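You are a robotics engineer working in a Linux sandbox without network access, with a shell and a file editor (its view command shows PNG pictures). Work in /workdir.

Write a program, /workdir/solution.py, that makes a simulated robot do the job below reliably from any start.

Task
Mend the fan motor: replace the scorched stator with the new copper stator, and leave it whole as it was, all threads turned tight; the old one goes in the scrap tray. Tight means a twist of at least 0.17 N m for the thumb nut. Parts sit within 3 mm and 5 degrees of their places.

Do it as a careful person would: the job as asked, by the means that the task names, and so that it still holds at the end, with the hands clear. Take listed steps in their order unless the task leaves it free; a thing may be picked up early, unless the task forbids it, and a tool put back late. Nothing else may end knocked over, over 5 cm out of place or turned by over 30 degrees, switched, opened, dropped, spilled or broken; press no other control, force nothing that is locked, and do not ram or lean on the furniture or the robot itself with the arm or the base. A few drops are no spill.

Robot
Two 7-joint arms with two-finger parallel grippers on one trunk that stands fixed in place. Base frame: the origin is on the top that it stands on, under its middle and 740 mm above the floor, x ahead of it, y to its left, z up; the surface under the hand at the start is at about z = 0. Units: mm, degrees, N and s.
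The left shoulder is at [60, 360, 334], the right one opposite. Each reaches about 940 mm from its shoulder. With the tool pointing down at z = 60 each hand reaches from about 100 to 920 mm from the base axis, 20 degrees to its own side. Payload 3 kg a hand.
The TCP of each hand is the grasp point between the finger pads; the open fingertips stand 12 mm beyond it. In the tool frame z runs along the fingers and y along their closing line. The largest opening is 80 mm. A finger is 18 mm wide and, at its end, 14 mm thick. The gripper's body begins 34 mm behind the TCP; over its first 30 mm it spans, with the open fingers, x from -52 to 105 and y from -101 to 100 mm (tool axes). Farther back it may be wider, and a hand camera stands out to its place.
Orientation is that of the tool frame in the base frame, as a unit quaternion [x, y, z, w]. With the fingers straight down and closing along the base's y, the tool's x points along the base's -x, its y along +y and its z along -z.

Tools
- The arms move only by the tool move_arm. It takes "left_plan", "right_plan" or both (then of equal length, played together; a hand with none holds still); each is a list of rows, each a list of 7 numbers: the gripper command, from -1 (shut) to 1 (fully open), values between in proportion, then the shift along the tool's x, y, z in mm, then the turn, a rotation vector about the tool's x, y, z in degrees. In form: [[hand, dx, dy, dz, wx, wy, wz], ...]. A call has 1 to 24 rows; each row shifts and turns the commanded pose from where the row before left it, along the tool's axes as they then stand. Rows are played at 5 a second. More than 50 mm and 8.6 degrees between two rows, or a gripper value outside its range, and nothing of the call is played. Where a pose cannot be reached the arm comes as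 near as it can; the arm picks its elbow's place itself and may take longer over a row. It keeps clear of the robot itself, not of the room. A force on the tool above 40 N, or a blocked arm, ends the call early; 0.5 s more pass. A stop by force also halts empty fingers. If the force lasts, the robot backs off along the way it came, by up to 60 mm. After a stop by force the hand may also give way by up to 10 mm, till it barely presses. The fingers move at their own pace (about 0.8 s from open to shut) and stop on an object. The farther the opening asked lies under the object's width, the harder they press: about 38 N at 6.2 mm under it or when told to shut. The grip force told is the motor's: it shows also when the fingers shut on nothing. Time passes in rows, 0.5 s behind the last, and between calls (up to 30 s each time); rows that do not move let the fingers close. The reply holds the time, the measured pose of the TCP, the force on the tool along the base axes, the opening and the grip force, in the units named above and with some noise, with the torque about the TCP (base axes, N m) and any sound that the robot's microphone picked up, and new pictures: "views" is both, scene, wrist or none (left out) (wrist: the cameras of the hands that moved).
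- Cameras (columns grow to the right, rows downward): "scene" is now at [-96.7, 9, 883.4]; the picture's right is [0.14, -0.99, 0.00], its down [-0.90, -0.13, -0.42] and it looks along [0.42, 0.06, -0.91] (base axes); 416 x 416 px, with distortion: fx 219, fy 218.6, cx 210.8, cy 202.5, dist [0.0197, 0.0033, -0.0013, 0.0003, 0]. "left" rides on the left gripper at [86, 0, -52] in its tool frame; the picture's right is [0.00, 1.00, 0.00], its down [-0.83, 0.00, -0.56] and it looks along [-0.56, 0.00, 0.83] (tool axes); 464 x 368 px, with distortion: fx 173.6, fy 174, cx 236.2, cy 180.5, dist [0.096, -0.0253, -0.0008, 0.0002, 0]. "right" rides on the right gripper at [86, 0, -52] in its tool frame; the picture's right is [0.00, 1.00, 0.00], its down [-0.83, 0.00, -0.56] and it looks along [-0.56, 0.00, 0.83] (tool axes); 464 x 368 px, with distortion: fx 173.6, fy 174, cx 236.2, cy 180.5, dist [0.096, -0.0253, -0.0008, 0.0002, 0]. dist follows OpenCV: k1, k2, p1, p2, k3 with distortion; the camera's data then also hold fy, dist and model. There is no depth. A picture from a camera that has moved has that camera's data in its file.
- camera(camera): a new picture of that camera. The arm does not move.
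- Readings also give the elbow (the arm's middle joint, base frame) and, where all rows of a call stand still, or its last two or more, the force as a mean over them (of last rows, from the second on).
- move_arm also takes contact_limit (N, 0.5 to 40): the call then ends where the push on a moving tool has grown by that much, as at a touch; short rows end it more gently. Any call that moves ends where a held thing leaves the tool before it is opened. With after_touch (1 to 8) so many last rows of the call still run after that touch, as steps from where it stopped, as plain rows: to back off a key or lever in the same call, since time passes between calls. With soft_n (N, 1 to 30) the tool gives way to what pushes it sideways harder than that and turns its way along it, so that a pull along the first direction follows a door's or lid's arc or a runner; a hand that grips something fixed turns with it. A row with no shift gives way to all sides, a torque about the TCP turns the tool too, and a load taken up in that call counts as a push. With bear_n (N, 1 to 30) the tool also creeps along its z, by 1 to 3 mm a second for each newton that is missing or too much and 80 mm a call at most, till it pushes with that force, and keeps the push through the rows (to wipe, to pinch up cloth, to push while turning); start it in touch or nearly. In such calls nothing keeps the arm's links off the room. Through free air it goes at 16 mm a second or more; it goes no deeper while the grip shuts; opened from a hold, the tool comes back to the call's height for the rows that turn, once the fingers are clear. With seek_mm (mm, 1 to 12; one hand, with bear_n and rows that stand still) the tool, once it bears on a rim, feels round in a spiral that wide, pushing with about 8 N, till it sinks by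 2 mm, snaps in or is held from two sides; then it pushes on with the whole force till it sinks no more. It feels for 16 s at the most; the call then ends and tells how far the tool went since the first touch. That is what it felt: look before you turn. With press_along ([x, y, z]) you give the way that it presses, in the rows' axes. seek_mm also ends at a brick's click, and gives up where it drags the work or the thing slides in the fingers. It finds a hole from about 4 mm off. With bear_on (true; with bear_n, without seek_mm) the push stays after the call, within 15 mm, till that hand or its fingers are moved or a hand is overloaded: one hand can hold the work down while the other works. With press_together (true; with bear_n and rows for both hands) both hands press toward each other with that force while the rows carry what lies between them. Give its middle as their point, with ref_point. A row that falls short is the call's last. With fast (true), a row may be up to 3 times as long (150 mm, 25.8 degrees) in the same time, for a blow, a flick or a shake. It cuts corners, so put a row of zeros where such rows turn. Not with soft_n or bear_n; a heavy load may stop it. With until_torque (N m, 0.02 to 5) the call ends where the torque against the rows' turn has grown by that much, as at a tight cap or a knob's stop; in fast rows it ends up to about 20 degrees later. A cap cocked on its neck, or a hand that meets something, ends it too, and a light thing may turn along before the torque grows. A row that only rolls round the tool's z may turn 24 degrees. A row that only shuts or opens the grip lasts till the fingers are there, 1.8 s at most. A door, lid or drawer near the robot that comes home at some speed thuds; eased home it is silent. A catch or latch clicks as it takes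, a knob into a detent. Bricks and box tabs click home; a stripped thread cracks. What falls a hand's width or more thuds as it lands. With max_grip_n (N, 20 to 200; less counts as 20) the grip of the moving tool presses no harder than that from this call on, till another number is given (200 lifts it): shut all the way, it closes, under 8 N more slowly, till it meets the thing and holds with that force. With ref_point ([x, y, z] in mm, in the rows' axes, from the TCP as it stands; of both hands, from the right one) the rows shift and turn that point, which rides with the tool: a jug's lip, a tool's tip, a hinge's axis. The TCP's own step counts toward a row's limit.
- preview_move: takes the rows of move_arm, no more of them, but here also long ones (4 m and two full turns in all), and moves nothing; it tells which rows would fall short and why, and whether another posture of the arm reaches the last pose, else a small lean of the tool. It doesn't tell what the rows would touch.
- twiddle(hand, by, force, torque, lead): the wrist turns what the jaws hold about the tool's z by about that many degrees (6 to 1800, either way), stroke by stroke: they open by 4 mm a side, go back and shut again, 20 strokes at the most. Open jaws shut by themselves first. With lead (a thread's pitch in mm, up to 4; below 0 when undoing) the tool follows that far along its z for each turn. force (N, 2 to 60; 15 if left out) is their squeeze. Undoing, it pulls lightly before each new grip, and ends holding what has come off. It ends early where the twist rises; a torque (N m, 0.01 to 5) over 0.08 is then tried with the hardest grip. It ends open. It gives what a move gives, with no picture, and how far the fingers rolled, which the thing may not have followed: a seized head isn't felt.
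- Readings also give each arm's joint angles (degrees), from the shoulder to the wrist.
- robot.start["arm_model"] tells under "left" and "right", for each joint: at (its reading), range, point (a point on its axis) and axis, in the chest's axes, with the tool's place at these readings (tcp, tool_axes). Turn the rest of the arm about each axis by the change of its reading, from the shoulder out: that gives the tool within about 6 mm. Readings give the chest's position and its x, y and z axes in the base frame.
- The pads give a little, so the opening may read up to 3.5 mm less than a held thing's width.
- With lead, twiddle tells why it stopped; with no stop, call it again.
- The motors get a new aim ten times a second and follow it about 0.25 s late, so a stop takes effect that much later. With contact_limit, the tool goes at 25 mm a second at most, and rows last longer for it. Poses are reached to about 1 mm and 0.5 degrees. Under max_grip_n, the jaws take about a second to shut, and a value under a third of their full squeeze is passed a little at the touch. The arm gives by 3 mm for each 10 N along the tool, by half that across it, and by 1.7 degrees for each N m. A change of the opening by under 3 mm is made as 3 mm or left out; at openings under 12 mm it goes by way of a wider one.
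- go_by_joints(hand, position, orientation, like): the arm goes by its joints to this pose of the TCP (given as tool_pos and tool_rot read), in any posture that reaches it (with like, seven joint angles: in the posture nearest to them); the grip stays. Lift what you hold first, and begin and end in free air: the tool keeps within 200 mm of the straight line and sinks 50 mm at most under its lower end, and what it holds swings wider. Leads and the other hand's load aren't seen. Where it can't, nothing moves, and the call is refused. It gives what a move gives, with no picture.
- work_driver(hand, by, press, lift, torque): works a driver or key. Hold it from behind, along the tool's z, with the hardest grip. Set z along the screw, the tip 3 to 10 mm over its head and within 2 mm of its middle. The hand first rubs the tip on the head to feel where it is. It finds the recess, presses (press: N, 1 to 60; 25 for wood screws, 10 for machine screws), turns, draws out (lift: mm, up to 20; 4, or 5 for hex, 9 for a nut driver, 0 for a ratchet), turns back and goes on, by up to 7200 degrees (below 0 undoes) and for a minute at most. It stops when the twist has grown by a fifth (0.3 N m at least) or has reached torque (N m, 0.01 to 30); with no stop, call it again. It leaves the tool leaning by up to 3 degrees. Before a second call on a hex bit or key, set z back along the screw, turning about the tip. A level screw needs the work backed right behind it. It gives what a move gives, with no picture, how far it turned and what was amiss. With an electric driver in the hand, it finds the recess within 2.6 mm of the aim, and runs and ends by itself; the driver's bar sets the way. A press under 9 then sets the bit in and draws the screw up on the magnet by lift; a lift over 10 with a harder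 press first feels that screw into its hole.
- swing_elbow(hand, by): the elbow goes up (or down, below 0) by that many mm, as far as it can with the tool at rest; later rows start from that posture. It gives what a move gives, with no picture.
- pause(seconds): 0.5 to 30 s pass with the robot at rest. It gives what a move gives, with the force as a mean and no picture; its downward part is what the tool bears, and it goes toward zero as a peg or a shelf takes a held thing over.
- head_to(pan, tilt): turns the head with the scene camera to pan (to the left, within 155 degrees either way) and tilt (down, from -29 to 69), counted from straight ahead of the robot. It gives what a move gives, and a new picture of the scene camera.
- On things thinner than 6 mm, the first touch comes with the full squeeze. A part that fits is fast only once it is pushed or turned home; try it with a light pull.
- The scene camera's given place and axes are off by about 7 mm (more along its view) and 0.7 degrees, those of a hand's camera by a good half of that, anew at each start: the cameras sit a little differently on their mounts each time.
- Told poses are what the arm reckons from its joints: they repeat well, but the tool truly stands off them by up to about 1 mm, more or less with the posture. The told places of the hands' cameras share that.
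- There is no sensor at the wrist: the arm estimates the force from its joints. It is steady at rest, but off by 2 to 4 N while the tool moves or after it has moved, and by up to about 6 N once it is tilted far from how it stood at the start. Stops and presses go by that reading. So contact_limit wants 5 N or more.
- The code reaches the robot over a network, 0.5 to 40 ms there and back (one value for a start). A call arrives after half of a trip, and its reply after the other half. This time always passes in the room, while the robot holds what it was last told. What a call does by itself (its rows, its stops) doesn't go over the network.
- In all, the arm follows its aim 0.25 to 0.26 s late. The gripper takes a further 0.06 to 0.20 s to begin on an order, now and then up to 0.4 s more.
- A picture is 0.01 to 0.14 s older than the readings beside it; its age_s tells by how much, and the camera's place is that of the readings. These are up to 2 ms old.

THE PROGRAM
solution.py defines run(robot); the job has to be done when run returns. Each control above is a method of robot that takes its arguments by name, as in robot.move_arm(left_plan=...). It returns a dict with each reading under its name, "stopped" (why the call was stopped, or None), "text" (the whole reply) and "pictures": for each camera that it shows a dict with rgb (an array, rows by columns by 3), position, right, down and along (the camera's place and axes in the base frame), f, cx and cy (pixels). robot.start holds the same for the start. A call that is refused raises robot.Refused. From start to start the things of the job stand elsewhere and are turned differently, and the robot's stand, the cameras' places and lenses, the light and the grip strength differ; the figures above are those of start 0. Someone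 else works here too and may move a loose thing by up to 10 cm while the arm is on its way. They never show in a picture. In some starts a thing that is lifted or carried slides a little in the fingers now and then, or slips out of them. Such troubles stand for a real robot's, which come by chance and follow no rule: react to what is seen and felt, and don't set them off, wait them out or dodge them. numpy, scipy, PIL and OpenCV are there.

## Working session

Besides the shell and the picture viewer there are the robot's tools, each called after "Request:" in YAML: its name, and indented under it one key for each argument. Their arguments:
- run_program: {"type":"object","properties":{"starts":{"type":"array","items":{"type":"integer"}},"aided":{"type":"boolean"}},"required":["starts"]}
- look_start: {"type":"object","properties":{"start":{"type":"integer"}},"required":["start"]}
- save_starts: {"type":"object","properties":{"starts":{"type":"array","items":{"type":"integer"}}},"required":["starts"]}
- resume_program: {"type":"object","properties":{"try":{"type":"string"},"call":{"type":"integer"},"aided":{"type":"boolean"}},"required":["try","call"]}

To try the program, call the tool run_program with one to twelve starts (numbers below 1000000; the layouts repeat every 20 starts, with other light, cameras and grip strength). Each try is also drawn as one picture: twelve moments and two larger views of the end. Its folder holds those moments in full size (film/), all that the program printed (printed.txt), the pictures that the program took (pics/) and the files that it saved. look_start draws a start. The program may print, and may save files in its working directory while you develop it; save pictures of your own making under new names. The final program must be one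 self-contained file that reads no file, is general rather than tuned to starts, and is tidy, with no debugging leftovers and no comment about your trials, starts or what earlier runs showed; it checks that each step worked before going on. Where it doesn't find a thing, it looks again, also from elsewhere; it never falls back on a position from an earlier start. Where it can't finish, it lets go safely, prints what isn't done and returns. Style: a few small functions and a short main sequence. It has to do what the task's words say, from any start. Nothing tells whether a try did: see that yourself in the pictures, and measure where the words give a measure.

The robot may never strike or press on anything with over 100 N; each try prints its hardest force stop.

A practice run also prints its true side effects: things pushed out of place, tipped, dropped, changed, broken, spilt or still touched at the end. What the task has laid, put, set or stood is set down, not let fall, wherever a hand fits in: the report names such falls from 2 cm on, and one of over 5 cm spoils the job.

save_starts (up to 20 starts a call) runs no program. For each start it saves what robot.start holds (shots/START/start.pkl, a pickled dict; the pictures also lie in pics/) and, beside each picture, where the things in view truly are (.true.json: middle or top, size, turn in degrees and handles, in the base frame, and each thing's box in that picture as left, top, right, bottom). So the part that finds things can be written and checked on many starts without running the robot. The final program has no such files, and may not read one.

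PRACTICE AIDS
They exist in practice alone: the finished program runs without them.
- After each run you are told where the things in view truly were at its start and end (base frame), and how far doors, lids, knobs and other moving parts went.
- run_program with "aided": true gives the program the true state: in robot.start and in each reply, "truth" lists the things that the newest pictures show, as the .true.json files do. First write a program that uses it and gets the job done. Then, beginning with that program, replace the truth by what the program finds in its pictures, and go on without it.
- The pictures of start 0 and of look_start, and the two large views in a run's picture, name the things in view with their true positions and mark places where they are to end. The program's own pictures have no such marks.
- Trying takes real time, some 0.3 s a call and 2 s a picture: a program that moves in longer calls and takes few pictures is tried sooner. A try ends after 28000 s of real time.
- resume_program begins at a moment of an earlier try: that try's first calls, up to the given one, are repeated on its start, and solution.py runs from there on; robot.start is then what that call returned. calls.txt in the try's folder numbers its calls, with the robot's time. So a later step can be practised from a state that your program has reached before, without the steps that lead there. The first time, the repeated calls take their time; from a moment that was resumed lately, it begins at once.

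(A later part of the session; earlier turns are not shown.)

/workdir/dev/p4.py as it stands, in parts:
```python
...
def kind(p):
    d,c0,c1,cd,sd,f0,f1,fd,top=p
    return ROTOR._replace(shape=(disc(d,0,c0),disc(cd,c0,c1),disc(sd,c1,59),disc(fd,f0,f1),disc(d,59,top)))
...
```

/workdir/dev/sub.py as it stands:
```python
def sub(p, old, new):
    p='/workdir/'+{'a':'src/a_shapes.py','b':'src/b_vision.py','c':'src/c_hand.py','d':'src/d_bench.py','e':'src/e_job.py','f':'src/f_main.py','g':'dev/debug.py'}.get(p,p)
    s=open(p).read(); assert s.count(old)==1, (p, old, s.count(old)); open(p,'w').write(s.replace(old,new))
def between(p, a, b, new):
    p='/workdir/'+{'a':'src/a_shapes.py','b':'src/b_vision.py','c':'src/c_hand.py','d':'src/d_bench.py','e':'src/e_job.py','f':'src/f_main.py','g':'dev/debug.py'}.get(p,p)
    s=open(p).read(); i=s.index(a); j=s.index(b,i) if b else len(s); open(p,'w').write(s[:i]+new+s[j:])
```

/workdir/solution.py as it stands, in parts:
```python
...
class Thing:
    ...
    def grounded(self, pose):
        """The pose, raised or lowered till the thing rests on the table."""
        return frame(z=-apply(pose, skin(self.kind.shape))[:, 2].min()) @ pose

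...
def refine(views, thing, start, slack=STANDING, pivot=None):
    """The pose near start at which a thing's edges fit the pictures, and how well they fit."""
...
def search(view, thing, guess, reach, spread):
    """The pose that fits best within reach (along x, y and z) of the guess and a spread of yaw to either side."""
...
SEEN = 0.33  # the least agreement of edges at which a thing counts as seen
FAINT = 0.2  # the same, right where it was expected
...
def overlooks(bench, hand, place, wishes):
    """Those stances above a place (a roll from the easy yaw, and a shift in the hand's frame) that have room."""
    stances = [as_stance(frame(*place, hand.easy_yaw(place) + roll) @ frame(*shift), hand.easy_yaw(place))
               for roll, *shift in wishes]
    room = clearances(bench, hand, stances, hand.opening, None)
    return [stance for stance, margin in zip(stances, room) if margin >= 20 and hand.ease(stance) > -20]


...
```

```bash
cd /workdir && cat src/b_vision.py; ls runs/041_start42/pics | sed -n '1,400p' | grep -c png; cat dev/t68.py
```

```text
# ------------------------------------------------------------------ seeing

Sighting = namedtuple("Sighting", "view points pixels normals weights")
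STANDING = (20, 20, 0.7, 0.01, 0.01, 20)  # how far a thing on the table may be off: shifts, then turns
LOOSE = (20, 20, 6, 1, 1, 20)
SEATED = (0.5, 0.5, 0.5, 0.5, 0.5, 0.5)
MOUNT = (3, 3, 6, 0.5, 0.5, 0.5)
FIXED = (1e-4,) * 6
CELL = 4.0
TABLE = np.moveaxis(np.mgrid[-80:720:CELL, -700:700:CELL, :1], 0, -1)[:, :, 0]
# The least and the most hue, saturation and brightness, with the table taken as a grey of brightness 1.
COLOURS = {"blue": ((190, 0.17, 0.3), (225, 1, 2)), "brass": ((36, 0.33, 0.3), (60, 1, 4)),
           "copper": ((5, 0.17, 0.3), (27, 1, 4)), "tan": ((27, 0.28, 0.7), (44, 0.65, 4)),
           "red": ((-15, 0.4, 0.5), (5, 1, 4)), "grey": ((-60, 0, 0), (300, 0.25, 9)),
           "cream": ((25, 0.06, 0.85), (75, 0.25, 9)), "black": ((-60, 0, 0), (300, 1, 0.5))}


def cells(points):
    index = np.round((points[..., :2] - TABLE[0, 0, :2]) / CELL).astype(int)
    return tuple(np.moveaxis(np.clip(index, 0, np.subtract(TABLE.shape[:2], 1)), -1, 0))


def relief(points):
    """How high points reach over each of the table's cells."""
    heights = np.zeros(TABLE.shape[:2], np.float32)
    np.maximum.at(heights, cells(points), points[:, 2])
    return heights


def distances(taken):
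    """How far each of the table's cells lies from those that are taken."""
    return CELL * cv2.distanceTransform(np.uint8(~taken), cv2.DIST_L2, 5)


def sample(image, pixels, how=cv2.INTER_LINEAR):
    flat = pixels.reshape(-1, 2).astype(np.float32)
    values = cv2.remap(image, np.resize(flat, (len(flat) // 1024 + 1, 1024, 2)), None, how)
    return values.reshape(-1, *image.shape[2:])[:len(flat)].reshape(*pixels.shape[:-1], *image.shape[2:])


class View:
    """A picture with its camera; mount is how the camera truly sits, seen from where it is said to be."""

    def __init__(self, picture, mount=np.eye(4)):
        self.rgb = cv2.GaussianBlur(picture["rgb"].astype(np.float32), (0, 0), 0.6)
        self.told = rigid(picture["position"], np.c_[picture["right"], picture["down"], picture["along"]])
        self.mount = mount
        self.focal = np.array([picture["f"], picture.get("fy", picture["f"])])
        self.middle = np.array([picture["cx"], picture["cy"]])
        self.dist = picture.get("dist", np.zeros(5))
        self.free = np.pad(np.ones(np.subtract(self.rgb.shape[:2], 8), np.uint8), 4)
        self.depth = np.full(self.free.shape, 1e5, np.float32)
        r, g, b = np.moveaxis(self.rgb, 2, 0)
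        tones = np.dstack([(r + g + b) / 3, r - b, (r + b) / 2 - g])
        level = cv2.GaussianBlur(tones[..., 0], (0, 0), 4)[..., None] + 25
        self.du, self.dv = (cv2.Scharr(tones, -1, k, 1 - k) / 32 / level for k in (1, 0))
        uu, vv, uv = (self.du ** 2).sum(2), (self.dv ** 2).sum(2), (self.du * self.dv).sum(2)
        faint = max(0.015 ** 2, 4 * np.median(uu + vv))
        self.grain = np.dstack([uu - vv, 2 * uv]) / (uu + vv + faint)[..., None]

    @property
    def eye(self):
        return (self.told @ self.mount)[:3, 3]

    def project(self, points, mount_step=np.zeros(6)):
        seen = apply(inv(self.told @ self.mount @ nudge(mount_step)), points)
        x, y = np.moveaxis(seen[..., :2] / np.maximum(seen[..., 2:], 1.0), -1, 0)
        k1, k2, p1, p2, k3 = self.dist
        rr = np.minimum(x * x + y * y, 3.0)
        scale = 1 + rr * (k1 + rr * (k2 + rr * k3))
        u = x * scale + 2 * p1 * x * y + p2 * (rr + 2 * x * x)
        v = y * scale + 2 * p2 * x * y + p1 * (rr + 2 * y * y)
        return np.clip(np.stack([u, v], -1) * self.focal + self.middle, -9999, 9999)

    def hide(self, shape, pose, margin=2):
        for prism in (prism for prism in shape if prism.sort != "hole"):
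            rim = outline(prism, 5.0)[0]
            corners = apply(pose, np.vstack([np.c_[rim, np.full(len(rim), z)] for z in (prism.z0, prism.z1)]))
            corners = corners[(corners - self.eye) @ self.told[:3, 2] > 1]
            if len(corners):
                hull = cv2.convexHull(np.round(self.project(corners)).astype(np.int32))
                cv2.fillConvexPoly(self.free, hull, 0)
                cv2.polylines(self.free, [hull], True, 0, 2 * margin + 1)

    def hide_thing(self, thing, margin=2):
        for member in thing.members():
            self.hide(member.kind.shape, member.pose, margin)

    def spots(self, points):
        return tuple(np.clip(np.round(self.project(points)[:, ::-1]).astype(int), 0, np.subtract(self.free.shape, 1)).T)

    def in_sight(self, points):
        return norm(points - self.eye, axis=-1) < self.depth[self.spots(points)] + 6

    def account_for(self, things, sought):
        """Notes what the known things hide, and masks their edges; all of those that might pass for what is sought."""
        points = np.vstack([thing.skin(1.2) for thing in things])
        np.minimum.at(self.depth, self.spots(points), norm(points - self.eye, axis=1))
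        self.depth = cv2.erode(self.depth, np.ones((3, 3))) * self.free
        for thing in things:
            if sought.kind.colour != "brass":
                self.free[self.spots(apply(thing.pose, self.expect(thing, thing.pose, 1.0)[0]))] = 0
            for member in thing.members():
                if member.kind is LEAFLET or member.kind.colour == sought.kind.colour:
                    self.hide(member.kind.shape, member.pose @ frame(y=25 * (member.kind is LEAFLET)), 1)
        self.free = cv2.erode(self.free, np.ones((3, 3)))

    @cached_property
    def colours(self):
        """Hue, saturation and brightness of each pixel, with the table taken as a grey of brightness 1."""
        table = self.spots(TABLE[norm(TABLE - (260, 0, 0), axis=-1) < 330])
        bare = self.rgb[table][self.free[table] > 0]
        colours = cv2.cvtColor(self.rgb / (np.median(bare, axis=0) if len(bare) else np.float32(100)), cv2.COLOR_RGB2HSV)
        colours[..., 0] = wrap(colours[..., 0] - 120) + 120
        return colours

    def coloured(self, name):
        return cv2.inRange(self.colours, *np.float64(COLOURS[name])) // 255

    def from_above(self, mask, height):
        """Which of the table's cells show a mask of the picture, at a height over the table."""
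        return sample(np.uint8(mask & self.free), self.project(TABLE + (0, 0, height)), cv2.INTER_NEAREST)

    def pixel_size(self, pose):
        return norm(self.eye - pose[:3, 3]) / self.focal[0]

    def expect(self, thing, pose, spacing):
        """A thing's edge points (in its own frame), their pixels, and the edges' normals in the picture."""
        points, ways = thing.seen_edges(apply(inv(pose), self.eye), max(2.0, spacing * self.pixel_size(pose)))
        points, ways = (lines[self.in_sight(apply(pose, points))] for lines in (points, ways))
        pixels = self.project(apply(pose, points))
        along = self.project(apply(pose, points + 0.1 * ways)) - pixels
        return points, pixels, along[:, ::-1] * (1, -1) / np.maximum(norm(along, axis=1, keepdims=True), 1e-9)

    def agreement(self, pixels, normals):
        """From 0 to 1: how well the picture has edges that run as expected."""
        doubled = np.c_[normals[:, 0] ** 2 - normals[:, 1] ** 2, 2 * normals[:, 0] * normals[:, 1]]
        free = sample(self.free, pixels, cv2.INTER_NEAREST)
        total = ((sample(self.grain, pixels) * doubled).sum(-1) * free).sum(-1)
        return total / np.maximum(free.sum(-1), max(0.4 * len(normals), 1))

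    def fit(self, thing, pose):
        return self.agreement(*self.expect(thing, pose, 2.0)[1:])

    def sighting(self, thing, pose, reach):
        """For each edge point, the best edge in the picture within reach pixels."""
        points, pixels, normals = self.expect(thing, pose, 2.0)
        steps = np.arange(-reach - 0.5, reach + 0.6, 0.5)
        line = pixels[:, None] + steps[:, None] * normals[:, None]
        slopes = [sample(slope, line, cv2.INTER_CUBIC) for slope in (self.du, self.dv)]
        strength = norm(slopes[0] * normals[:, None, :1] + slopes[1] * normals[:, None, 1:], axis=-1)
        peak = (strength[:, 1:-1] >= strength[:, :-2]) & (strength[:, 1:-1] > strength[:, 2:])
        best = 1 + (peak * np.sqrt(strength[:, 1:-1]) * np.exp(-0.5 * (steps[1:-1] / reach) ** 2)).argmax(1)
        before, top, after = (strength[np.arange(len(best)), best + k] for k in (-1, 0, 1))
        shift = steps[best] + np.clip(0.25 * (after - before) / np.maximum(2 * top - before - after, 1e-9), -1, 1)
        weights = peak.any(1) * top ** 2 / (top ** 2 + 0.04 ** 2) * sample(self.free, pixels, cv2.INTER_NEAREST)
        return Sighting(self, points, pixels + shift[:, None] * normals, normals, weights * 40 / max(weights.sum(), 40))


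def solve(sightings, pose, pivot, slack, mount_slack=FIXED, tolerance=0.4):
    """The pose, moved about a pivot, and the step of the camera's mount that explain the sightings best."""
    def moved(steps):
        return pivot @ nudge(steps[:6]) @ inv(pivot) @ pose

    def misses(steps):
        return np.concatenate([((s.view.project(apply(moved(steps), s.points), steps[6:]) - s.pixels)
                                * s.normals).sum(1) for s in sightings])

    steps, prior = np.zeros(12), (0.4 / np.r_[slack, mount_slack]) ** 2
    miss = misses(steps)
    slope = np.array([misses(0.01 * unit) - miss for unit in np.eye(12)]).T / 0.01
    for width in tolerance * np.array([30, 10, 3, 1.5, 1, 1, 1]):
        weights = np.concatenate([s.weights for s in sightings]) / (1 + (miss / width) ** 2)
        weighed = slope.T * weights
        steps = steps - np.linalg.solve(weighed @ slope + np.diag(prior), weighed @ miss + prior * steps)
        miss = misses(steps)
    return moved(steps), steps[6:]


def refine(views, thing, start, slack=STANDING, pivot=None):
    """The pose near start at which a thing's edges fit the pictures, and how well they fit."""
    pivot, pose = frame(*start[:3, 3]) if pivot is None else pivot, start
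    if not thing.kind.period and abs(start[2, 2]) > 0.95:
        slack = (*slack[:5], 0.01)
    for reach in (3.0, 2.0, 1.2):
        pose = solve([view.sighting(thing, pose, reach) for view in views], start, pivot, slack, FIXED, 0.3 * reach)[0]
    return pose, np.mean([view.fit(thing, pose) for view in views])


def search(view, thing, guess, reach, spread):
    """The pose that fits best within reach (along x, y and z) of the guess and a spread of yaw to either side."""
    step = 1.5 * view.pixel_size(guess)
    shifts = step * np.mgrid[tuple(slice(-int(far / step), int(far / step) + 1) for far in reach)].reshape(3, -1).T
    yaw_step = np.degrees(1.5 * step / thing.radius)
    count, best = int(spread / yaw_step + 0.5), (-1.0, guess)
    for yaw in yaw_step * np.arange(-count, count + 1):
        pose = spun(guess, yaw)
        points, _, normals = view.expect(thing, pose, 4.0)
        scores = view.agreement(view.project(apply(pose, points) + shifts[:, None]), normals)
        if scores.max() > best[0]:
            best = scores.max(), frame(*shifts[scores.argmax()]) @ pose
    return best[1]


def kernel(radius):
    return cv2.getStructuringElement(cv2.MORPH_ELLIPSE, (2 * int(radius / CELL + 0.5) + 1,) * 2)


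def patches(view, thing, top):
    """The middles of the patches that have a thing's colour and about its size."""
    mask = view.from_above(view.coloured(thing.kind.colour), 20.0 if thing.kind is BASE else top / 2)
    mask = cv2.morphologyEx(mask, cv2.MORPH_CLOSE, kernel(min(0.4 * thing.radius, 25)))
    _, _, stats, middles = cv2.connectedComponentsWithStats(mask)
    share = stats[:, cv2.CC_STAT_AREA] * CELL ** 2 / thing.radius ** 2
    return [TABLE[0, 0] + (CELL * row, CELL * column, 0)
            for (column, row), size in zip(middles[1:], share[1:]) if 0.12 < size < 9]


def detect(view, thing, near):
    """The likeliest pose in which a picture shows a thing standing on the table by itself, if there is one."""
    rest = thing.grounded(frame(yaw=-90, roll=thing.kind.tilts[0]))
    reach, spread = 8 + min(0.6 * thing.radius, 70), 40 if thing.kind is LEAFLET else thing.kind.period / 2
    vivid, best = view.from_above(view.colours[..., 1] > 0.3, 10), (0.22, None)
    middles = patches(view, thing, apply(rest, skin(thing.kind.shape))[:, 2].max())
    for middle in sorted(middles, key=lambda middle: norm(middle[:2] - near))[:6]:
        pose, fit = refine([view], thing, search(view, thing, frame(*middle) @ rest, (reach, reach, 0), spread))
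        around = np.abs(norm(TABLE[..., :2] - pose[:2, 3], axis=-1) - thing.radius - 25) < 12
        merit = fit - vivid[around].sum() / max(around.sum(), 1) - max(norm(pose[:2, 3] - near) - 150, 0) / 1200
        best = max(best, (merit, pose), key=lambda entry: entry[0])
    return best[1]


# ------------------------------------------------------------------ seeing a part that lies anyhow

CHANCE = np.random.default_rng(0)
SIDES = np.array([frame(yaw=137.5 * k, pitch=np.degrees(np.arcsin(z)))[:3, 0]
                  for k, z in enumerate(np.linspace(-0.993, 0.993, 150))])  # directions spread evenly all round
FLAT, ANYHOW = np.array([1, 1, 0.05, 0, 0, 1]), np.ones(6)  # the shifts and turns that a pose is free to make


@lru_cache(maxsize=None)
def aspects(shape):
    """A shape as seen from each of the sides: 64 points on its edges, their ways, and 64 points round its contour."""
    found, middle = [], middle_of(shape)
    for side in SIDES:
        lines, plane = np.hstack(Thing("", Kind(shape, None, 0)).seen_edges(middle + 200 * side, 2.0)), null_space([side])
        hull = cv2.convexHull(np.float32((skin(shape, 2.0) - middle) @ plane))[:, 0]
        run = np.cumsum(norm(hull - np.roll(hull, 1, axis=0), axis=1))
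        contour = np.array([np.interp(np.arange(64) / 64, run / run[-1], axis, period=1) for axis in hull.T])
        found.append(np.c_[lines[np.linspace(0, len(lines) - 1, 64).astype(int)], middle + (plane @ contour).T])
    return np.split(CHANCE.permutation(found, axis=1), 3, axis=-1)


def traces(view, kind, blur):
    """Layers of a picture: its unexplained edges near a part's colour and that colour, blurred; and its depth."""
    mask, reach = view.coloured(kind.colour), 29 if kind is STATOR else 5
    weights = 0.3 + 0.7 * cv2.dilate(mask, np.ones((reach, reach)))
    layers = np.float32(np.dstack([view.grain * weights[..., None], mask]) * view.free[..., None])
    return np.dstack([cv2.GaussianBlur(layers, (0, 0), blur), view.depth])


def likeness(views, fields, kind, poses, count):
    """For each of many poses, how well so many of a part's edges agree with the traces in the pictures."""
    (points, ways, contours), middle, total, seen = aspects(kind.shape), middle_of(kind.shape), 0, 0
    for view, field in zip(views, fields):
        side = ((np.einsum("nij,ni->nj", poses[:, :3, :3], view.eye - poses[:, :3, 3]) - middle) @ SIDES.T).argmax(1)
        placed = apply(poses, points[side, :count])
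        pixels = view.project(placed)
        du, dv = np.moveaxis(view.project(apply(poses, points[side, :count] + ways[side, :count])) - pixels, -1, 0)
        cos, sin, _, depth = np.moveaxis(sample(field, pixels, cv2.INTER_NEAREST), -1, 0)
        agreement = (cos * (dv * dv - du * du) - sin * 2 * du * dv) / (du * du + dv * dv + 1e-9)
        if kind.colour == "brass":  # its shine makes false edges, so what counts most is that its colour fills it
            rim, centre = (view.project(apply(poses, local)) for local in (contours[side, :count], middle[None]))
            inner, outer = (sample(field, centre + scale * (rim - centre))[..., 2] for scale in (0.9, 1.2))
            agreement = (agreement + 3 * (inner - outer)) / 4
        in_sight = norm(placed - view.eye, axis=-1) < depth + 6
        total, seen = total + (in_sight * agreement).sum(1), seen + in_sight.sum(1)
    return total / np.maximum(seen, 0.7 * count * len(views))


def tumbles(kind, heights, near, spread, anyhow, count=8000):
    """Poses in which a part may have come down on the heights: at one of its tilts, or anyhow."""
    lowest = np.cos(np.radians(min(180, kind.tilts[-1] + 25)))
    tilts = np.degrees(np.arccos(CHANCE.uniform(lowest, 1, count))) if anyhow else CHANCE.choice(kind.tilts, count)
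    angles = np.c_[CHANCE.uniform(0, 360, count), tilts, anyhow * CHANCE.uniform(0, 360, count)]
    poses = rigid(np.c_[CHANCE.normal(near, spread, (count, 2)), np.zeros(count)],
                  Rotation.from_euler("ZXZ", angles, degrees=True).as_matrix()) @ frame(*-middle_of(kind.shape))
    points = apply(poses, CHANCE.choice(skin(kind.shape), 120))
    poses[:, 2, 3] += (heights[cells(points)] - points[..., 2]).max(1)
    return poses


def snags(seat, count=8000):
    """Poses in which a part may be caught, askew, above its seat."""
    steps = CHANCE.normal(0, (5, 5, 20, 14, 14, 14), (count, 6))
    return seat @ nudge(np.c_[steps[:, :2], np.abs(steps[:, 2]), steps[:, 3:]])


def climb(views, kind, batches, freedom):
    """Takes the likeliest poses of each batch and improves them by small chance steps; returns the best."""
    fields = [traces(view, kind, 2.5) for view in views]
    poses = np.vstack([batch[np.argsort(-likeness(views, fields, kind, batch, 20))[:100]] for batch in batches])
    lever = np.r_[1, 1, 1, [85 / norm(skin(kind.shape) - middle_of(kind.shape), axis=1).max()] * 3]
    for blur, stride in zip(np.geomspace(2.8, 0.6, 10), np.geomspace(4, 0.5, 10)):
        brood = 8 if len(poses) > 500 else 24
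        steps = CHANCE.normal(0, stride, (len(poses) * brood, 6)) * CHANCE.random((len(poses) * brood, 1))
        steps[::brood] = 0
        poses = np.repeat(poses, brood, axis=0)
        pivots = rigid(apply(poses, middle_of(kind.shape)[None])[:, 0], np.tile(np.eye(3), (len(poses), 1, 1)))
        poses = pivots @ nudge(steps * freedom * lever) @ inv(pivots) @ poses
        fields = [traces(view, kind, blur) for view in views]
        scores = likeness(views, fields, kind, poses, 32 if brood == 8 else 64).reshape(-1, brood)
        best = np.argsort(-scores.max(1))[:int(0.6 * len(scores)) + 1]
        poses = poses[best * brood + scores.argmax(1)[best]]
    return poses[0]


def locate(views, part, heights, near, spread, seats):
    """A fallen part's likeliest host and pose, and how well that fits. Table and seats are believed more readily."""
    kind, seated = part.kind, [host.pose @ seat for host, seat in seats]
    flat = climb(views, kind, (tumbles(kind, 0 * heights, near, spread, False) for _ in range(20)), FLAT)
    anyhow = climb(views, kind, chain((tumbles(kind, heights, near, 0.7 * spread, True) for _ in range(30)),
                                      (snags(pose) for pose in islice(cycle(seated), 8))), ANYHOW)
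    poses = [refine(views, part, anyhow, (3, 3, 3, 6, 6, 6))[0], refine(views, part, part.grounded(flat))[0],
             *(refine(views, part, pose, SEATED)[0] for pose in seated)]
    fits = likeness(views, [traces(view, kind, 0.6) for view in views], kind, np.array(poses), 64)
    apart = [norm(apply(pose, middle_of(kind.shape)) - apply(anyhow, middle_of(kind.shape))) for pose in seated]
    best = np.argmax(fits + [0, 0.04, *(0.3 if distance < 4 else 0.08 for distance in apart)])
    return (*(seats[best - 2] if best > 1 else (None, poses[best])), fits[best])
111
exec(open('/workdir/dev/off.py').read())
import json
from PIL import Image
def pic(path):
    j=json.load(open(path[:-4]+'.json')); j={k:(np.array(v) if isinstance(v,list) else v) for k,v in j.items()}; j['rgb']=np.array(Image.open(path).convert('RGB')); return j
if __name__=='__main__':
    b,d=restore('040_start42/setback_0336.pkl'); h=b.hand
    p=pic('/workdir/runs/040_start42/pics/378_right.png'); print({k:v for k,v in p.items() if k!='rgb'})
    v=View(p,h.mount); v.free[PALM_ROW:]=0; pose=frame(331.2,-144.7,77.2,30.5,-.2,.2); v.hide(fingers(78.5),pose,1)
    b.new.lost=False
    for o in b.standing(b.new):
        if norm(o.pose[:2,3]-v.eye[:2])<norm(b.new.pose[:2,3]-v.eye[:2]): print('hide',o.name,norm(o.pose[:2,3]-v.eye[:2]),norm(b.new.pose[:2,3]-v.eye[:2])); v.hide_thing(o)
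    pts,px,nn=v.expect(b.new,b.new.pose,2.0); print(v.fit(b.new,b.new.pose))
    im=cv2.resize(np.uint8(p['rgb']*(0.5+0.5*v.free[...,None])),None,fx=3,fy=3,interpolation=cv2.INTER_CUBIC)
    im2=im.copy()
    for u in px: cv2.circle(im2,tuple(int(x) for x in u*3+1),1,(0,255,0),-1)
    Image.fromarray(np.hstack([im[200:1000,350:1050],im2[200:1000,350:1050]])).save('/workdir/dev/o.png')
```

```bash
cd /workdir && ls runs/041_start42/pics | grep png | sed -n '55,75p' | tr '\n' ' '; sed -n '340,352p' runs/041_start42/calls.txt | cut -c1-100
```

```text
342_left.png 345_left.png 350_left.png 351_left.png 358_left.png 363_left.png 366_left.png 369_left.png 374_left.png 380_left.png 390_right.png 393_right.png 417_right.png 420_right.png 423_right.png 425_right.png 427_right.png 431_right.png 433_right.png 435_right.png 437_right.png 340 634.4 s go_by_joints
341 637.4 s go_by_joints
342 637.4 s preview_move
343 638.7 s move_arm
344 644.2 s move_arm
345 644.9 s move_arm
346 645.6 s move_arm
347 647.1 s move_arm
348 649.5 s move_arm
349 650.2 s move_arm
350 653.8 s move_arm
351 655.4 s move_arm
352 660.6 s move_arm
```

```bash
cd /workdir && python3 -c "
from PIL import Image
a=[Image.open('runs/041_start42/pics/%d_right.png'%k).convert('RGB').resize((696,552),Image.BICUBIC) for k in (390,393)]
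o=Image.new('RGB',(1392,552)); o.paste(a[0],(0,0)); o.paste(a[1],(696,0)); o.save('dev/o.png')"
```

```text
(no output)
```

View /workdir/dev/o.png

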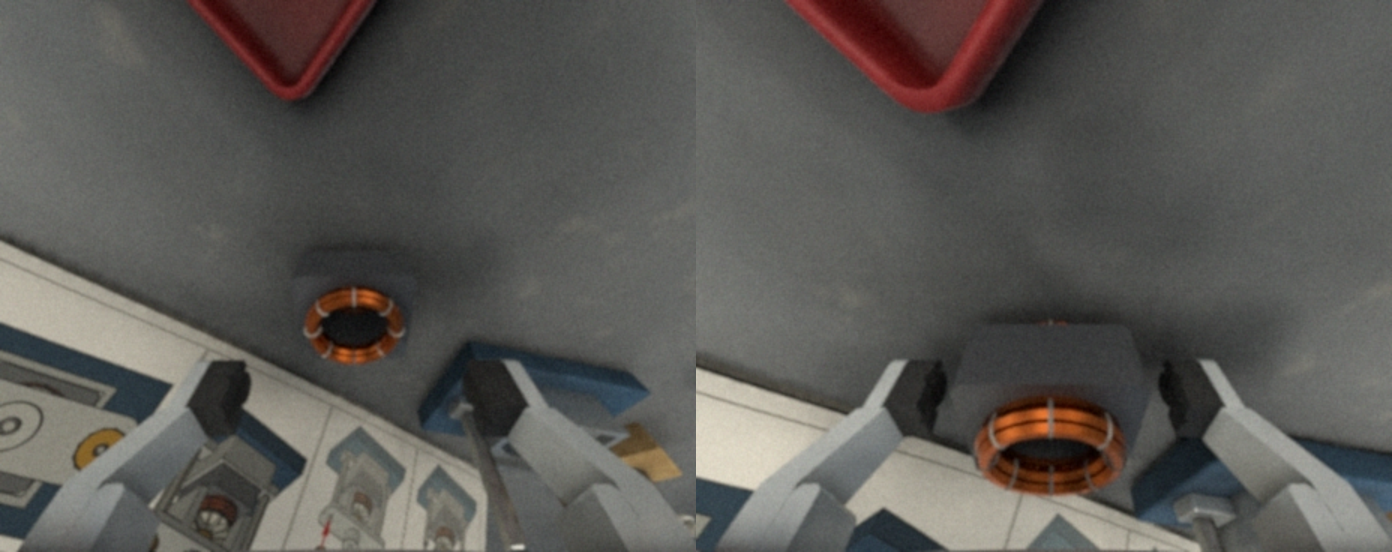

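```bash
cd /workdir && cat > /tmp/p.py <<'E'
import sys; sys.path.insert(0,'dev')
from sub import *
between('d', '    found = []\n    for reach, spread in ((6, 2)', 'def overlooks(', '''    found = []
    for reach, spread in ((6, 2), (40, 1600 / thing.radius)):
        guess = search(view, thing, thing.grounded(thing.pose), (reach, reach, 0), min(spread, thing.kind.period / 2))
        pose, fit = refine([view], thing, guess, slack)
        moved = norm((pose - thing.pose)[:2, 3])
        if fit > (FAINT if moved < 3 else SEEN):
            found.append((fit - 0.1 * (moved > 10), pose if fit > SEEN else thing.local))
        if fit > 0.5 and moved < 4:
            break
    if found:
        thing.local = max(found, key=lambda entry: entry[0])[1]
    return bool(found)


''')
E
python3 /tmp/p.py; ./build.sh; python3 -m pyflakes solution.py 2>&1 | head; awk 'length>120' solution.py | wc -l; wc -l solution.py; cat build.sh
```

```text
1713 solution.py
python3.13: No module named pyflakes
5
1713 solution.py
#!/bin/sh
# build.sh [debug]
cd /workdir; cat src/a_*.py src/b_*.py src/c_*.py src/d_*.py src/e_*.py > solution.py
[ "$1" = debug ] && cat dev/debug.py >> solution.py
python3 -m py_compile solution.py && (python3 -m pyflakes solution.py 2>/dev/null; wc -l solution.py)
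```

```bash
cd /workdir && ./build.sh debug
```

```text
1806 solution.py
```

Request:
run_program:
  starts: [66,72,48,49,51,53,54,55,56,58,65,67]
  aided: true

```text
start 66: the program ran to its end; ended at 832 s after 552 calls; force stops 0; side effects: none; picture: runs/042_start66/film.png
truly, at the start (base frame, mm): motor base middle [321.0, 120.0, 52.0], turned -59.0 degrees; copper stator middle [328.0, -43.0, 20.0], turned 142.0 degrees; rotor middle [321.0, 120.0, 71.0], turned -59.0 degrees; bearing bracket middle [321.0, 120.0, 82.0], turned -59.0 degrees; scorched stator middle [321.0, 120.0, 47.0], turned -59.0 degrees; scrap top [290.0, -170.0, 4.0], turned -90.0 degrees; rotor block middle [360.0, 270.0, 10.0], turned -90.0 degrees; fan motor leaflet middle [579.0, 121.0, 133.0], turned -90.0 degrees; scrap tray middle [290.0, -170.0, 11.0], turned -90.0 degrees
truly, at the end (base frame, mm): motor base middle [320.0, 119.0, 52.0], turned -59.0 degrees; copper stator middle [320.0, 119.0, 47.0], turned -149.0 degrees; rotor middle [320.0, 119.0, 71.0], turned -59.0 degrees; bearing bracket middle [320.0, 119.0, 82.0], turned -59.0 degrees; thumb nut middle [295.0, 161.0, 101.0], turned 22.0 degrees; thumb nut middle [344.0, 78.0, 101.0], turned 65.0 degrees; scorched stator middle [291.0, -170.0, 24.0], turned -15.0 degrees; scrap top [290.0, -170.0, 4.0], turned -90.0 degrees

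start 72: the program ran to its end; ended at 894 s after 555 calls; force stops 0; side effects: none; picture: runs/042_start72/film.png
truly, at the start (base frame, mm): motor base middle [357.0, 27.0, 52.0], turned -81.0 degrees; copper stator middle [137.0, 230.0, 20.0], turned -144.0 degrees; rotor middle [357.0, 27.0, 71.0], turned -81.0 degrees; bearing bracket middle [357.0, 27.0, 82.0], turned -81.0 degrees; thumb nut middle [350.0, 75.0, 101.0], turned -81.0 degrees; thumb nut middle [364.0, -20.0, 101.0], turned -81.0 degrees; scorched stator middle [357.0, 27.0, 47.0], turned -81.0 degrees; scrap top [290.0, -170.0, 4.0], turned -90.0 degrees; fan motor leaflet middle [614.0, 146.0, 133.0], turned -92.0 degrees; primary coil middle [340.0, -405.0, 14.0], turned -90.0 degrees; iron yoke middle [430.0, -540.0, 12.0], turned -90.0 degrees; fibre spacer middle [342.0, -498.0, 20.0], turned -90.0 degrees; rotor block middle [360.0, 270.0, 10.0], turned -90.0 degrees; scrap tray middle [290.0, -170.0, 11.0], turned -90.0 degrees
truly, at the end (base frame, mm): motor base middle [356.0, 26.0, 52.0], turned -81.0 degrees; copper stator middle [355.0, 25.0, 47.0], turned -171.0 degrees; rotor middle [356.0, 25.0, 71.0], turned -81.0 degrees; bearing bracket middle [355.0, 25.0, 82.0], turned -82.0 degrees; thumb nut middle [348.0, 73.0, 101.0], turned -64.0 degrees; thumb nut middle [363.0, -22.0, 101.0], turned 60.0 degrees; scorched stator middle [290.0, -171.0, 24.0], turned -14.0 degrees; scrap top [290.0, -170.0, 4.0], turned -90.0 degrees

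start 48: the program ran to its end; ended at 825 s after 523 calls; force stops 0; side effects: none; picture: runs/042_start48/film.png
truly, at the start (base frame, mm): motor base middle [180.0, 77.0, 52.0], turned -97.0 degrees; copper stator middle [393.0, -25.0, 20.0], turned 146.0 degrees; bearing bracket middle [180.0, 77.0, 82.0], turned -97.0 degrees; thumb nut middle [174.0, 30.0, 101.0], turned -97.0 degrees; scorched stator middle [180.0, 77.0, 47.0], turned -97.0 degrees; scrap top [261.0, -87.0, 4.0], turned -23.0 degrees; fan motor leaflet middle [623.0, -6.0, 133.0], turned -93.0 degrees; rotor block middle [360.0, 270.0, 10.0], turned -90.0 degrees; scrap tray middle [261.0, -87.0, 11.0], turned -23.0 degrees
truly, at the end (base frame, mm): motor base middle [180.0, 77.0, 52.0], turned -97.0 degrees; copper stator middle [180.0, 77.0, 47.0], turned 83.0 degrees; rotor middle [180.0, 77.0, 71.0], turned -97.0 degrees; bearing bracket middle [180.0, 77.0, 82.0], turned -97.0 degrees; thumb nut middle [186.0, 124.0, 101.0], turned -128.0 degrees; thumb nut middle [174.0, 29.0, 101.0], turned 110.0 degrees; scorched stator middle [261.0, -88.0, 24.0], turned -98.0 degrees; scrap top [261.0, -87.0, 4.0], turned -23.0 degrees

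start 49: the program ran to its end; ended at 889 s after 557 calls; force stops 0; side effects: none; picture: runs/042_start49/film.png
truly, at the start (base frame, mm): motor base middle [326.0, -11.0, 52.0], turned -86.0 degrees; copper stator middle [160.0, -42.0, 20.0], turned -56.0 degrees; rotor middle [326.0, -11.0, 71.0], turned -86.0 degrees; bearing bracket middle [326.0, -11.0, 82.0], turned -86.0 degrees; thumb nut middle [323.0, 37.0, 101.0], turned -86.0 degrees; thumb nut middle [330.0, -58.0, 101.0], turned -86.0 degrees; scorched stator middle [326.0, -11.0, 47.0], turned -86.0 degrees; scrap top [240.0, -220.0, 4.0], turned -90.0 degrees; fan motor leaflet middle [558.0, 38.0, 133.0], turned -93.0 degrees; iron yoke middle [380.0, -590.0, 12.0], turned -90.0 degrees; primary coil middle [290.0, -455.0, 14.0], turned -90.0 degrees; rotor block middle [310.0, 220.0, 10.0], turned -90.0 degrees
truly, at the end (base frame, mm): motor base middle [328.0, -12.0, 52.0], turned -84.0 degrees; copper stator middle [328.0, -12.0, 47.0], turned -84.0 degrees; rotor middle [328.0, -11.0, 71.0], turned -85.0 degrees; bearing bracket middle [329.0, -12.0, 82.0], turned -84.0 degrees; thumb nut middle [323.0, 36.0, 101.0], turned 167.0 degrees; thumb nut middle [333.0, -60.0, 101.0], turned 83.0 degrees; scorched stator middle [240.0, -220.0, 24.0], turned -91.0 degrees; scrap top [240.0, -220.0, 4.0], turned -90.0 degrees

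start 51: the program ran to its end; ended at 887 s after 605 calls; force stops 0; side effects: none; picture: runs/042_start51/film.png
truly, at the start (base frame, mm): motor base middle [311.0, 105.0, 52.0], turned -103.0 degrees; copper stator middle [184.0, -38.0, 20.0], turned 22.0 degrees; bearing bracket middle [311.0, 105.0, 82.0], turned -103.0 degrees; scorched stator middle [311.0, 105.0, 47.0], turned -103.0 degrees; scrap top [153.0, 123.0, 4.0], turned 8.0 degrees; fan motor leaflet middle [529.0, 166.0, 133.0], turned -93.0 degrees; rotor block middle [310.0, 320.0, 10.0], turned -90.0 degrees
truly, at the end (base frame, mm): motor base middle [311.0, 104.0, 52.0], turned -103.0 degrees; copper stator middle [311.0, 103.0, 47.0], turned -13.0 degrees; rotor middle [310.0, 104.0, 71.0], turned -102.0 degrees; bearing bracket middle [310.0, 104.0, 82.0], turned -104.0 degrees; thumb nut middle [321.0, 151.0, 101.0], turned -139.0 degrees; thumb nut middle [300.0, 57.0, 101.0], turned 180.0 degrees; scorched stator middle [154.0, 124.0, 24.0], turned -112.0 degrees; scrap top [153.0, 123.0, 4.0], turned 8.0 degrees

start 53: the program ran to its end; ended at 1017 s after 600 calls; force stops 0; side effects: none; picture: runs/042_start53/film.png
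truly, at the start (base frame, mm): motor base middle [247.0, 115.0, 52.0], turned -148.0 degrees; copper stator middle [142.0, -125.0, 20.0], turned -147.0 degrees; bearing bracket middle [247.0, 115.0, 82.0], turned -148.0 degrees; thumb nut middle [287.0, 140.0, 101.0], turned -148.0 degrees; thumb nut middle [206.0, 89.0, 101.0], turned -148.0 degrees; scorched stator middle [247.0, 115.0, 47.0], turned -148.0 degrees; scrap top [296.0, -106.0, 4.0], turned 174.0 degrees; rotor block middle [360.0, 270.0, 10.0], turned -90.0 degrees; fan motor leaflet middle [570.0, 83.0, 133.0], turned -78.0 degrees; scrap tray middle [296.0, -106.0, 11.0], turned 174.0 degrees
truly, at the end (base frame, mm): motor base middle [246.0, 114.0, 52.0], turned -149.0 degrees; copper stator middle [246.0, 114.0, 47.0], turned -59.0 degrees; rotor middle [246.0, 114.0, 71.0], turned -149.0 degrees; bearing bracket middle [246.0, 115.0, 82.0], turned -149.0 degrees; thumb nut middle [288.0, 139.0, 101.0], turned 144.0 degrees; thumb nut middle [205.0, 90.0, 101.0], turned -91.0 degrees; scorched stator middle [295.0, -106.0, 24.0], turned -126.0 degrees; scrap top [296.0, -106.0, 4.0], turned 174.0 degrees
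Trying again: the new stator is not where it was.

start 54: the program ran to its end; ended at 939 s after 589 calls; force stops 0; side effects: none; picture: runs/042_start54/film.png
truly, at the start (base frame, mm): motor base middle [154.0, 110.0, 52.0], turned -64.0 degrees; copper stator middle [295.0, -182.0, 20.0], turned 55.0 degrees; bearing bracket middle [154.0, 110.0, 82.0], turned -64.0 degrees; thumb nut middle [134.0, 153.0, 101.0], turned -64.0 degrees; thumb nut middle [175.0, 67.0, 101.0], turned -64.0 degrees; scorched stator middle [154.0, 110.0, 47.0], turned -64.0 degrees; scrap top [149.0, -122.0, 4.0], turned -115.0 degrees; fan motor leaflet middle [554.0, 96.0, 133.0], turned -89.0 degrees; rotor block middle [360.0, 170.0, 10.0], turned -90.0 degrees
truly, at the end (base frame, mm): motor base middle [156.0, 110.0, 52.0], turned -63.0 degrees; copper stator middle [157.0, 110.0, 47.0], turned 27.0 degrees; rotor middle [156.0, 110.0, 71.0], turned -63.0 degrees; bearing bracket middle [156.0, 110.0, 82.0], turned -64.0 degrees; thumb nut middle [134.0, 153.0, 101.0], turned -162.0 degrees; thumb nut middle [178.0, 67.0, 101.0], turned 153.0 degrees; scorched stator middle [150.0, -122.0, 24.0], turned -70.0 degrees; scrap top [149.0, -122.0, 4.0], turned -115.0 degrees

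start 55: the program ran to its end; ended at 818 s after 526 calls; force stops 0; side effects: none; picture: runs/042_start55/film.png
truly, at the start (base frame, mm): motor base middle [200.0, 91.0, 52.0], turned -140.0 degrees; copper stator middle [416.0, 62.0, 20.0], turned 101.0 degrees; bearing bracket middle [200.0, 91.0, 82.0], turned -140.0 degrees; thumb nut middle [237.0, 122.0, 101.0], turned -140.0 degrees; thumb nut middle [163.0, 60.0, 101.0], turned -140.0 degrees; scorched stator middle [200.0, 91.0, 47.0], turned -140.0 degrees; scrap top [283.0, -85.0, 4.0], turned 21.0 degrees; fan motor leaflet middle [582.0, 53.0, 133.0], turned -95.0 degrees; rotor block middle [360.0, 170.0, 10.0], turned -90.0 degrees
truly, at the end (base frame, mm): motor base middle [204.0, 90.0, 52.0], turned -142.0 degrees; copper stator middle [204.0, 90.0, 47.0], turned 128.0 degrees; rotor middle [204.0, 90.0, 71.0], turned -142.0 degrees; bearing bracket middle [204.0, 90.0, 82.0], turned -143.0 degrees; thumb nut middle [242.0, 119.0, 101.0], turned 150.0 degrees; thumb nut middle [166.0, 60.0, 101.0], turned 34.0 degrees; scorched stator middle [283.0, -86.0, 24.0], turned -144.0 degrees; scrap top [283.0, -85.0, 4.0], turned 21.0 degrees

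start 56: the program ran to its end; ended at 929 s after 560 calls; force stops 0; side effects: none; picture: runs/042_start56/film.png
truly, at the start (base frame, mm): motor base middle [372.0, 55.0, 52.0], turned -39.0 degrees; copper stator middle [136.0, 179.0, 20.0], turned 169.0 degrees; rotor middle [372.0, 55.0, 71.0], turned -39.0 degrees; bearing bracket middle [372.0, 55.0, 82.0], turned -39.0 degrees; thumb nut middle [335.0, 86.0, 101.0], turned -39.0 degrees; thumb nut middle [409.0, 25.0, 101.0], turned -39.0 degrees; scorched stator middle [372.0, 55.0, 47.0], turned -39.0 degrees; scrap top [186.0, 35.0, 4.0], turned 144.0 degrees; fan motor leaflet middle [602.0, 175.0, 133.0], turned -85.0 degrees; rotor block middle [360.0, 270.0, 10.0], turned -90.0 degrees; primary coil middle [340.0, -405.0, 14.0], turned -90.0 degrees
truly, at the end (base frame, mm): motor base middle [371.0, 52.0, 52.0], turned -41.0 degrees; copper stator middle [371.0, 52.0, 47.0], turned 139.0 degrees; rotor middle [371.0, 52.0, 71.0], turned -41.0 degrees; bearing bracket middle [371.0, 53.0, 82.0], turned -41.0 degrees; thumb nut middle [335.0, 83.0, 101.0], turned -119.0 degrees; thumb nut middle [407.0, 20.0, 101.0], turned -54.0 degrees; scorched stator middle [187.0, 34.0, 24.0], turned -36.0 degrees; scrap top [186.0, 35.0, 4.0], turned 144.0 degrees
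Trying again: the new stator is not where it was.

start 58: the program ran to its end; ended at 819 s after 525 calls; force stops 1, the hardest at 40 N; side effects: none; picture: runs/042_start58/film.png
truly, at the start (base frame, mm): motor base middle [229.0, 136.0, 52.0], turned -65.0 degrees; copper stator middle [417.0, 77.0, 20.0], turned -39.0 degrees; bearing bracket middle [229.0, 136.0, 82.0], turned -65.0 degrees; thumb nut middle [209.0, 179.0, 101.0], turned -65.0 degrees; thumb nut middle [249.0, 92.0, 101.0], turned -65.0 degrees; scorched stator middle [229.0, 136.0, 47.0], turned -65.0 degrees; scrap top [290.0, -70.0, 4.0], turned -90.0 degrees; fan motor leaflet middle [603.0, 250.0, 133.0], turned -95.0 degrees; rotor block middle [360.0, 370.0, 10.0], turned -90.0 degrees; scrap tray middle [290.0, -70.0, 11.0], turned -90.0 degrees
truly, at the end (base frame, mm): motor base middle [228.0, 135.0, 52.0], turned -65.0 degrees; copper stator middle [228.0, 134.0, 47.0], turned -65.0 degrees; bearing bracket middle [228.0, 134.0, 82.0], turned -66.0 degrees; thumb nut middle [208.0, 178.0, 101.0], turned 4.0 degrees; thumb nut middle [248.0, 91.0, 101.0], turned 32.0 degrees; scorched stator middle [290.0, -71.0, 24.0], turned -60.0 degrees; scrap top [290.0, -70.0, 4.0], turned -90.0 degrees

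start 65: the program ran to its end; ended at 848 s after 533 calls; force stops 0; side effects: none; picture: runs/042_start65/film.png
truly, at the start (base frame, mm): motor base middle [150.0, 51.0, 52.0], turned -80.0 degrees; copper stator middle [298.0, -19.0, 20.0], turned 18.0 degrees; bearing bracket middle [150.0, 51.0, 82.0], turned -80.0 degrees; thumb nut middle [141.0, 98.0, 101.0], turned -80.0 degrees; thumb nut middle [158.0, 3.0, 101.0], turned -80.0 degrees; scorched stator middle [150.0, 51.0, 47.0], turned -80.0 degrees; scrap top [290.0, -170.0, 4.0], turned -90.0 degrees; fan motor leaflet middle [579.0, 51.0, 133.0], turned -91.0 degrees; rotor block middle [360.0, 270.0, 10.0], turned -90.0 degrees; scrap tray middle [290.0, -170.0, 11.0], turned -90.0 degrees; primary coil middle [340.0, -405.0, 14.0], turned -90.0 degrees
truly, at the end (base frame, mm): motor base middle [150.0, 49.0, 52.0], turned -80.0 degrees; copper stator middle [150.0, 49.0, 47.0], turned 10.0 degrees; rotor middle [150.0, 49.0, 71.0], turned -80.0 degrees; bearing bracket middle [150.0, 49.0, 82.0], turned -80.0 degrees; thumb nut middle [141.0, 97.0, 101.0], turned 25.0 degrees; thumb nut middle [158.0, 2.0, 101.0], turned -118.0 degrees; scorched stator middle [290.0, -169.0, 24.0], turned -60.0 degrees; scrap top [290.0, -170.0, 4.0], turned -90.0 degrees

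start 67: the program ran to its end; ended at 926 s after 571 calls; force stops 0; side effects: none; picture: runs/042_start67/film.png
truly, at the start (base frame, mm): motor base middle [188.0, 139.0, 52.0], turned -115.0 degrees; copper stator middle [295.0, -67.0, 20.0], turned -169.0 degrees; bearing bracket middle [188.0, 139.0, 82.0], turned -115.0 degrees; thumb nut middle [208.0, 182.0, 101.0], turned -115.0 degrees; thumb nut middle [168.0, 95.0, 101.0], turned -115.0 degrees; scorched stator middle [188.0, 139.0, 47.0], turned -115.0 degrees; scrap top [152.0, -163.0, 4.0], turned -132.0 degrees; fan motor leaflet middle [570.0, -41.0, 133.0], turned -99.0 degrees; rotor block middle [360.0, 170.0, 10.0], turned -90.0 degrees
truly, at the end (base frame, mm): motor base middle [188.0, 138.0, 52.0], turned -116.0 degrees; copper stator middle [188.0, 138.0, 47.0], turned 154.0 degrees; rotor middle [187.0, 138.0, 71.0], turned -115.0 degrees; bearing bracket middle [188.0, 138.0, 82.0], turned -117.0 degrees; thumb nut middle [209.0, 181.0, 101.0], turned -154.0 degrees; thumb nut middle [167.0, 95.0, 101.0], turned -94.0 degrees; scorched stator middle [152.0, -163.0, 24.0], turned -117.0 degrees; scrap top [152.0, -163.0, 4.0], turned -132.0 degrees
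```

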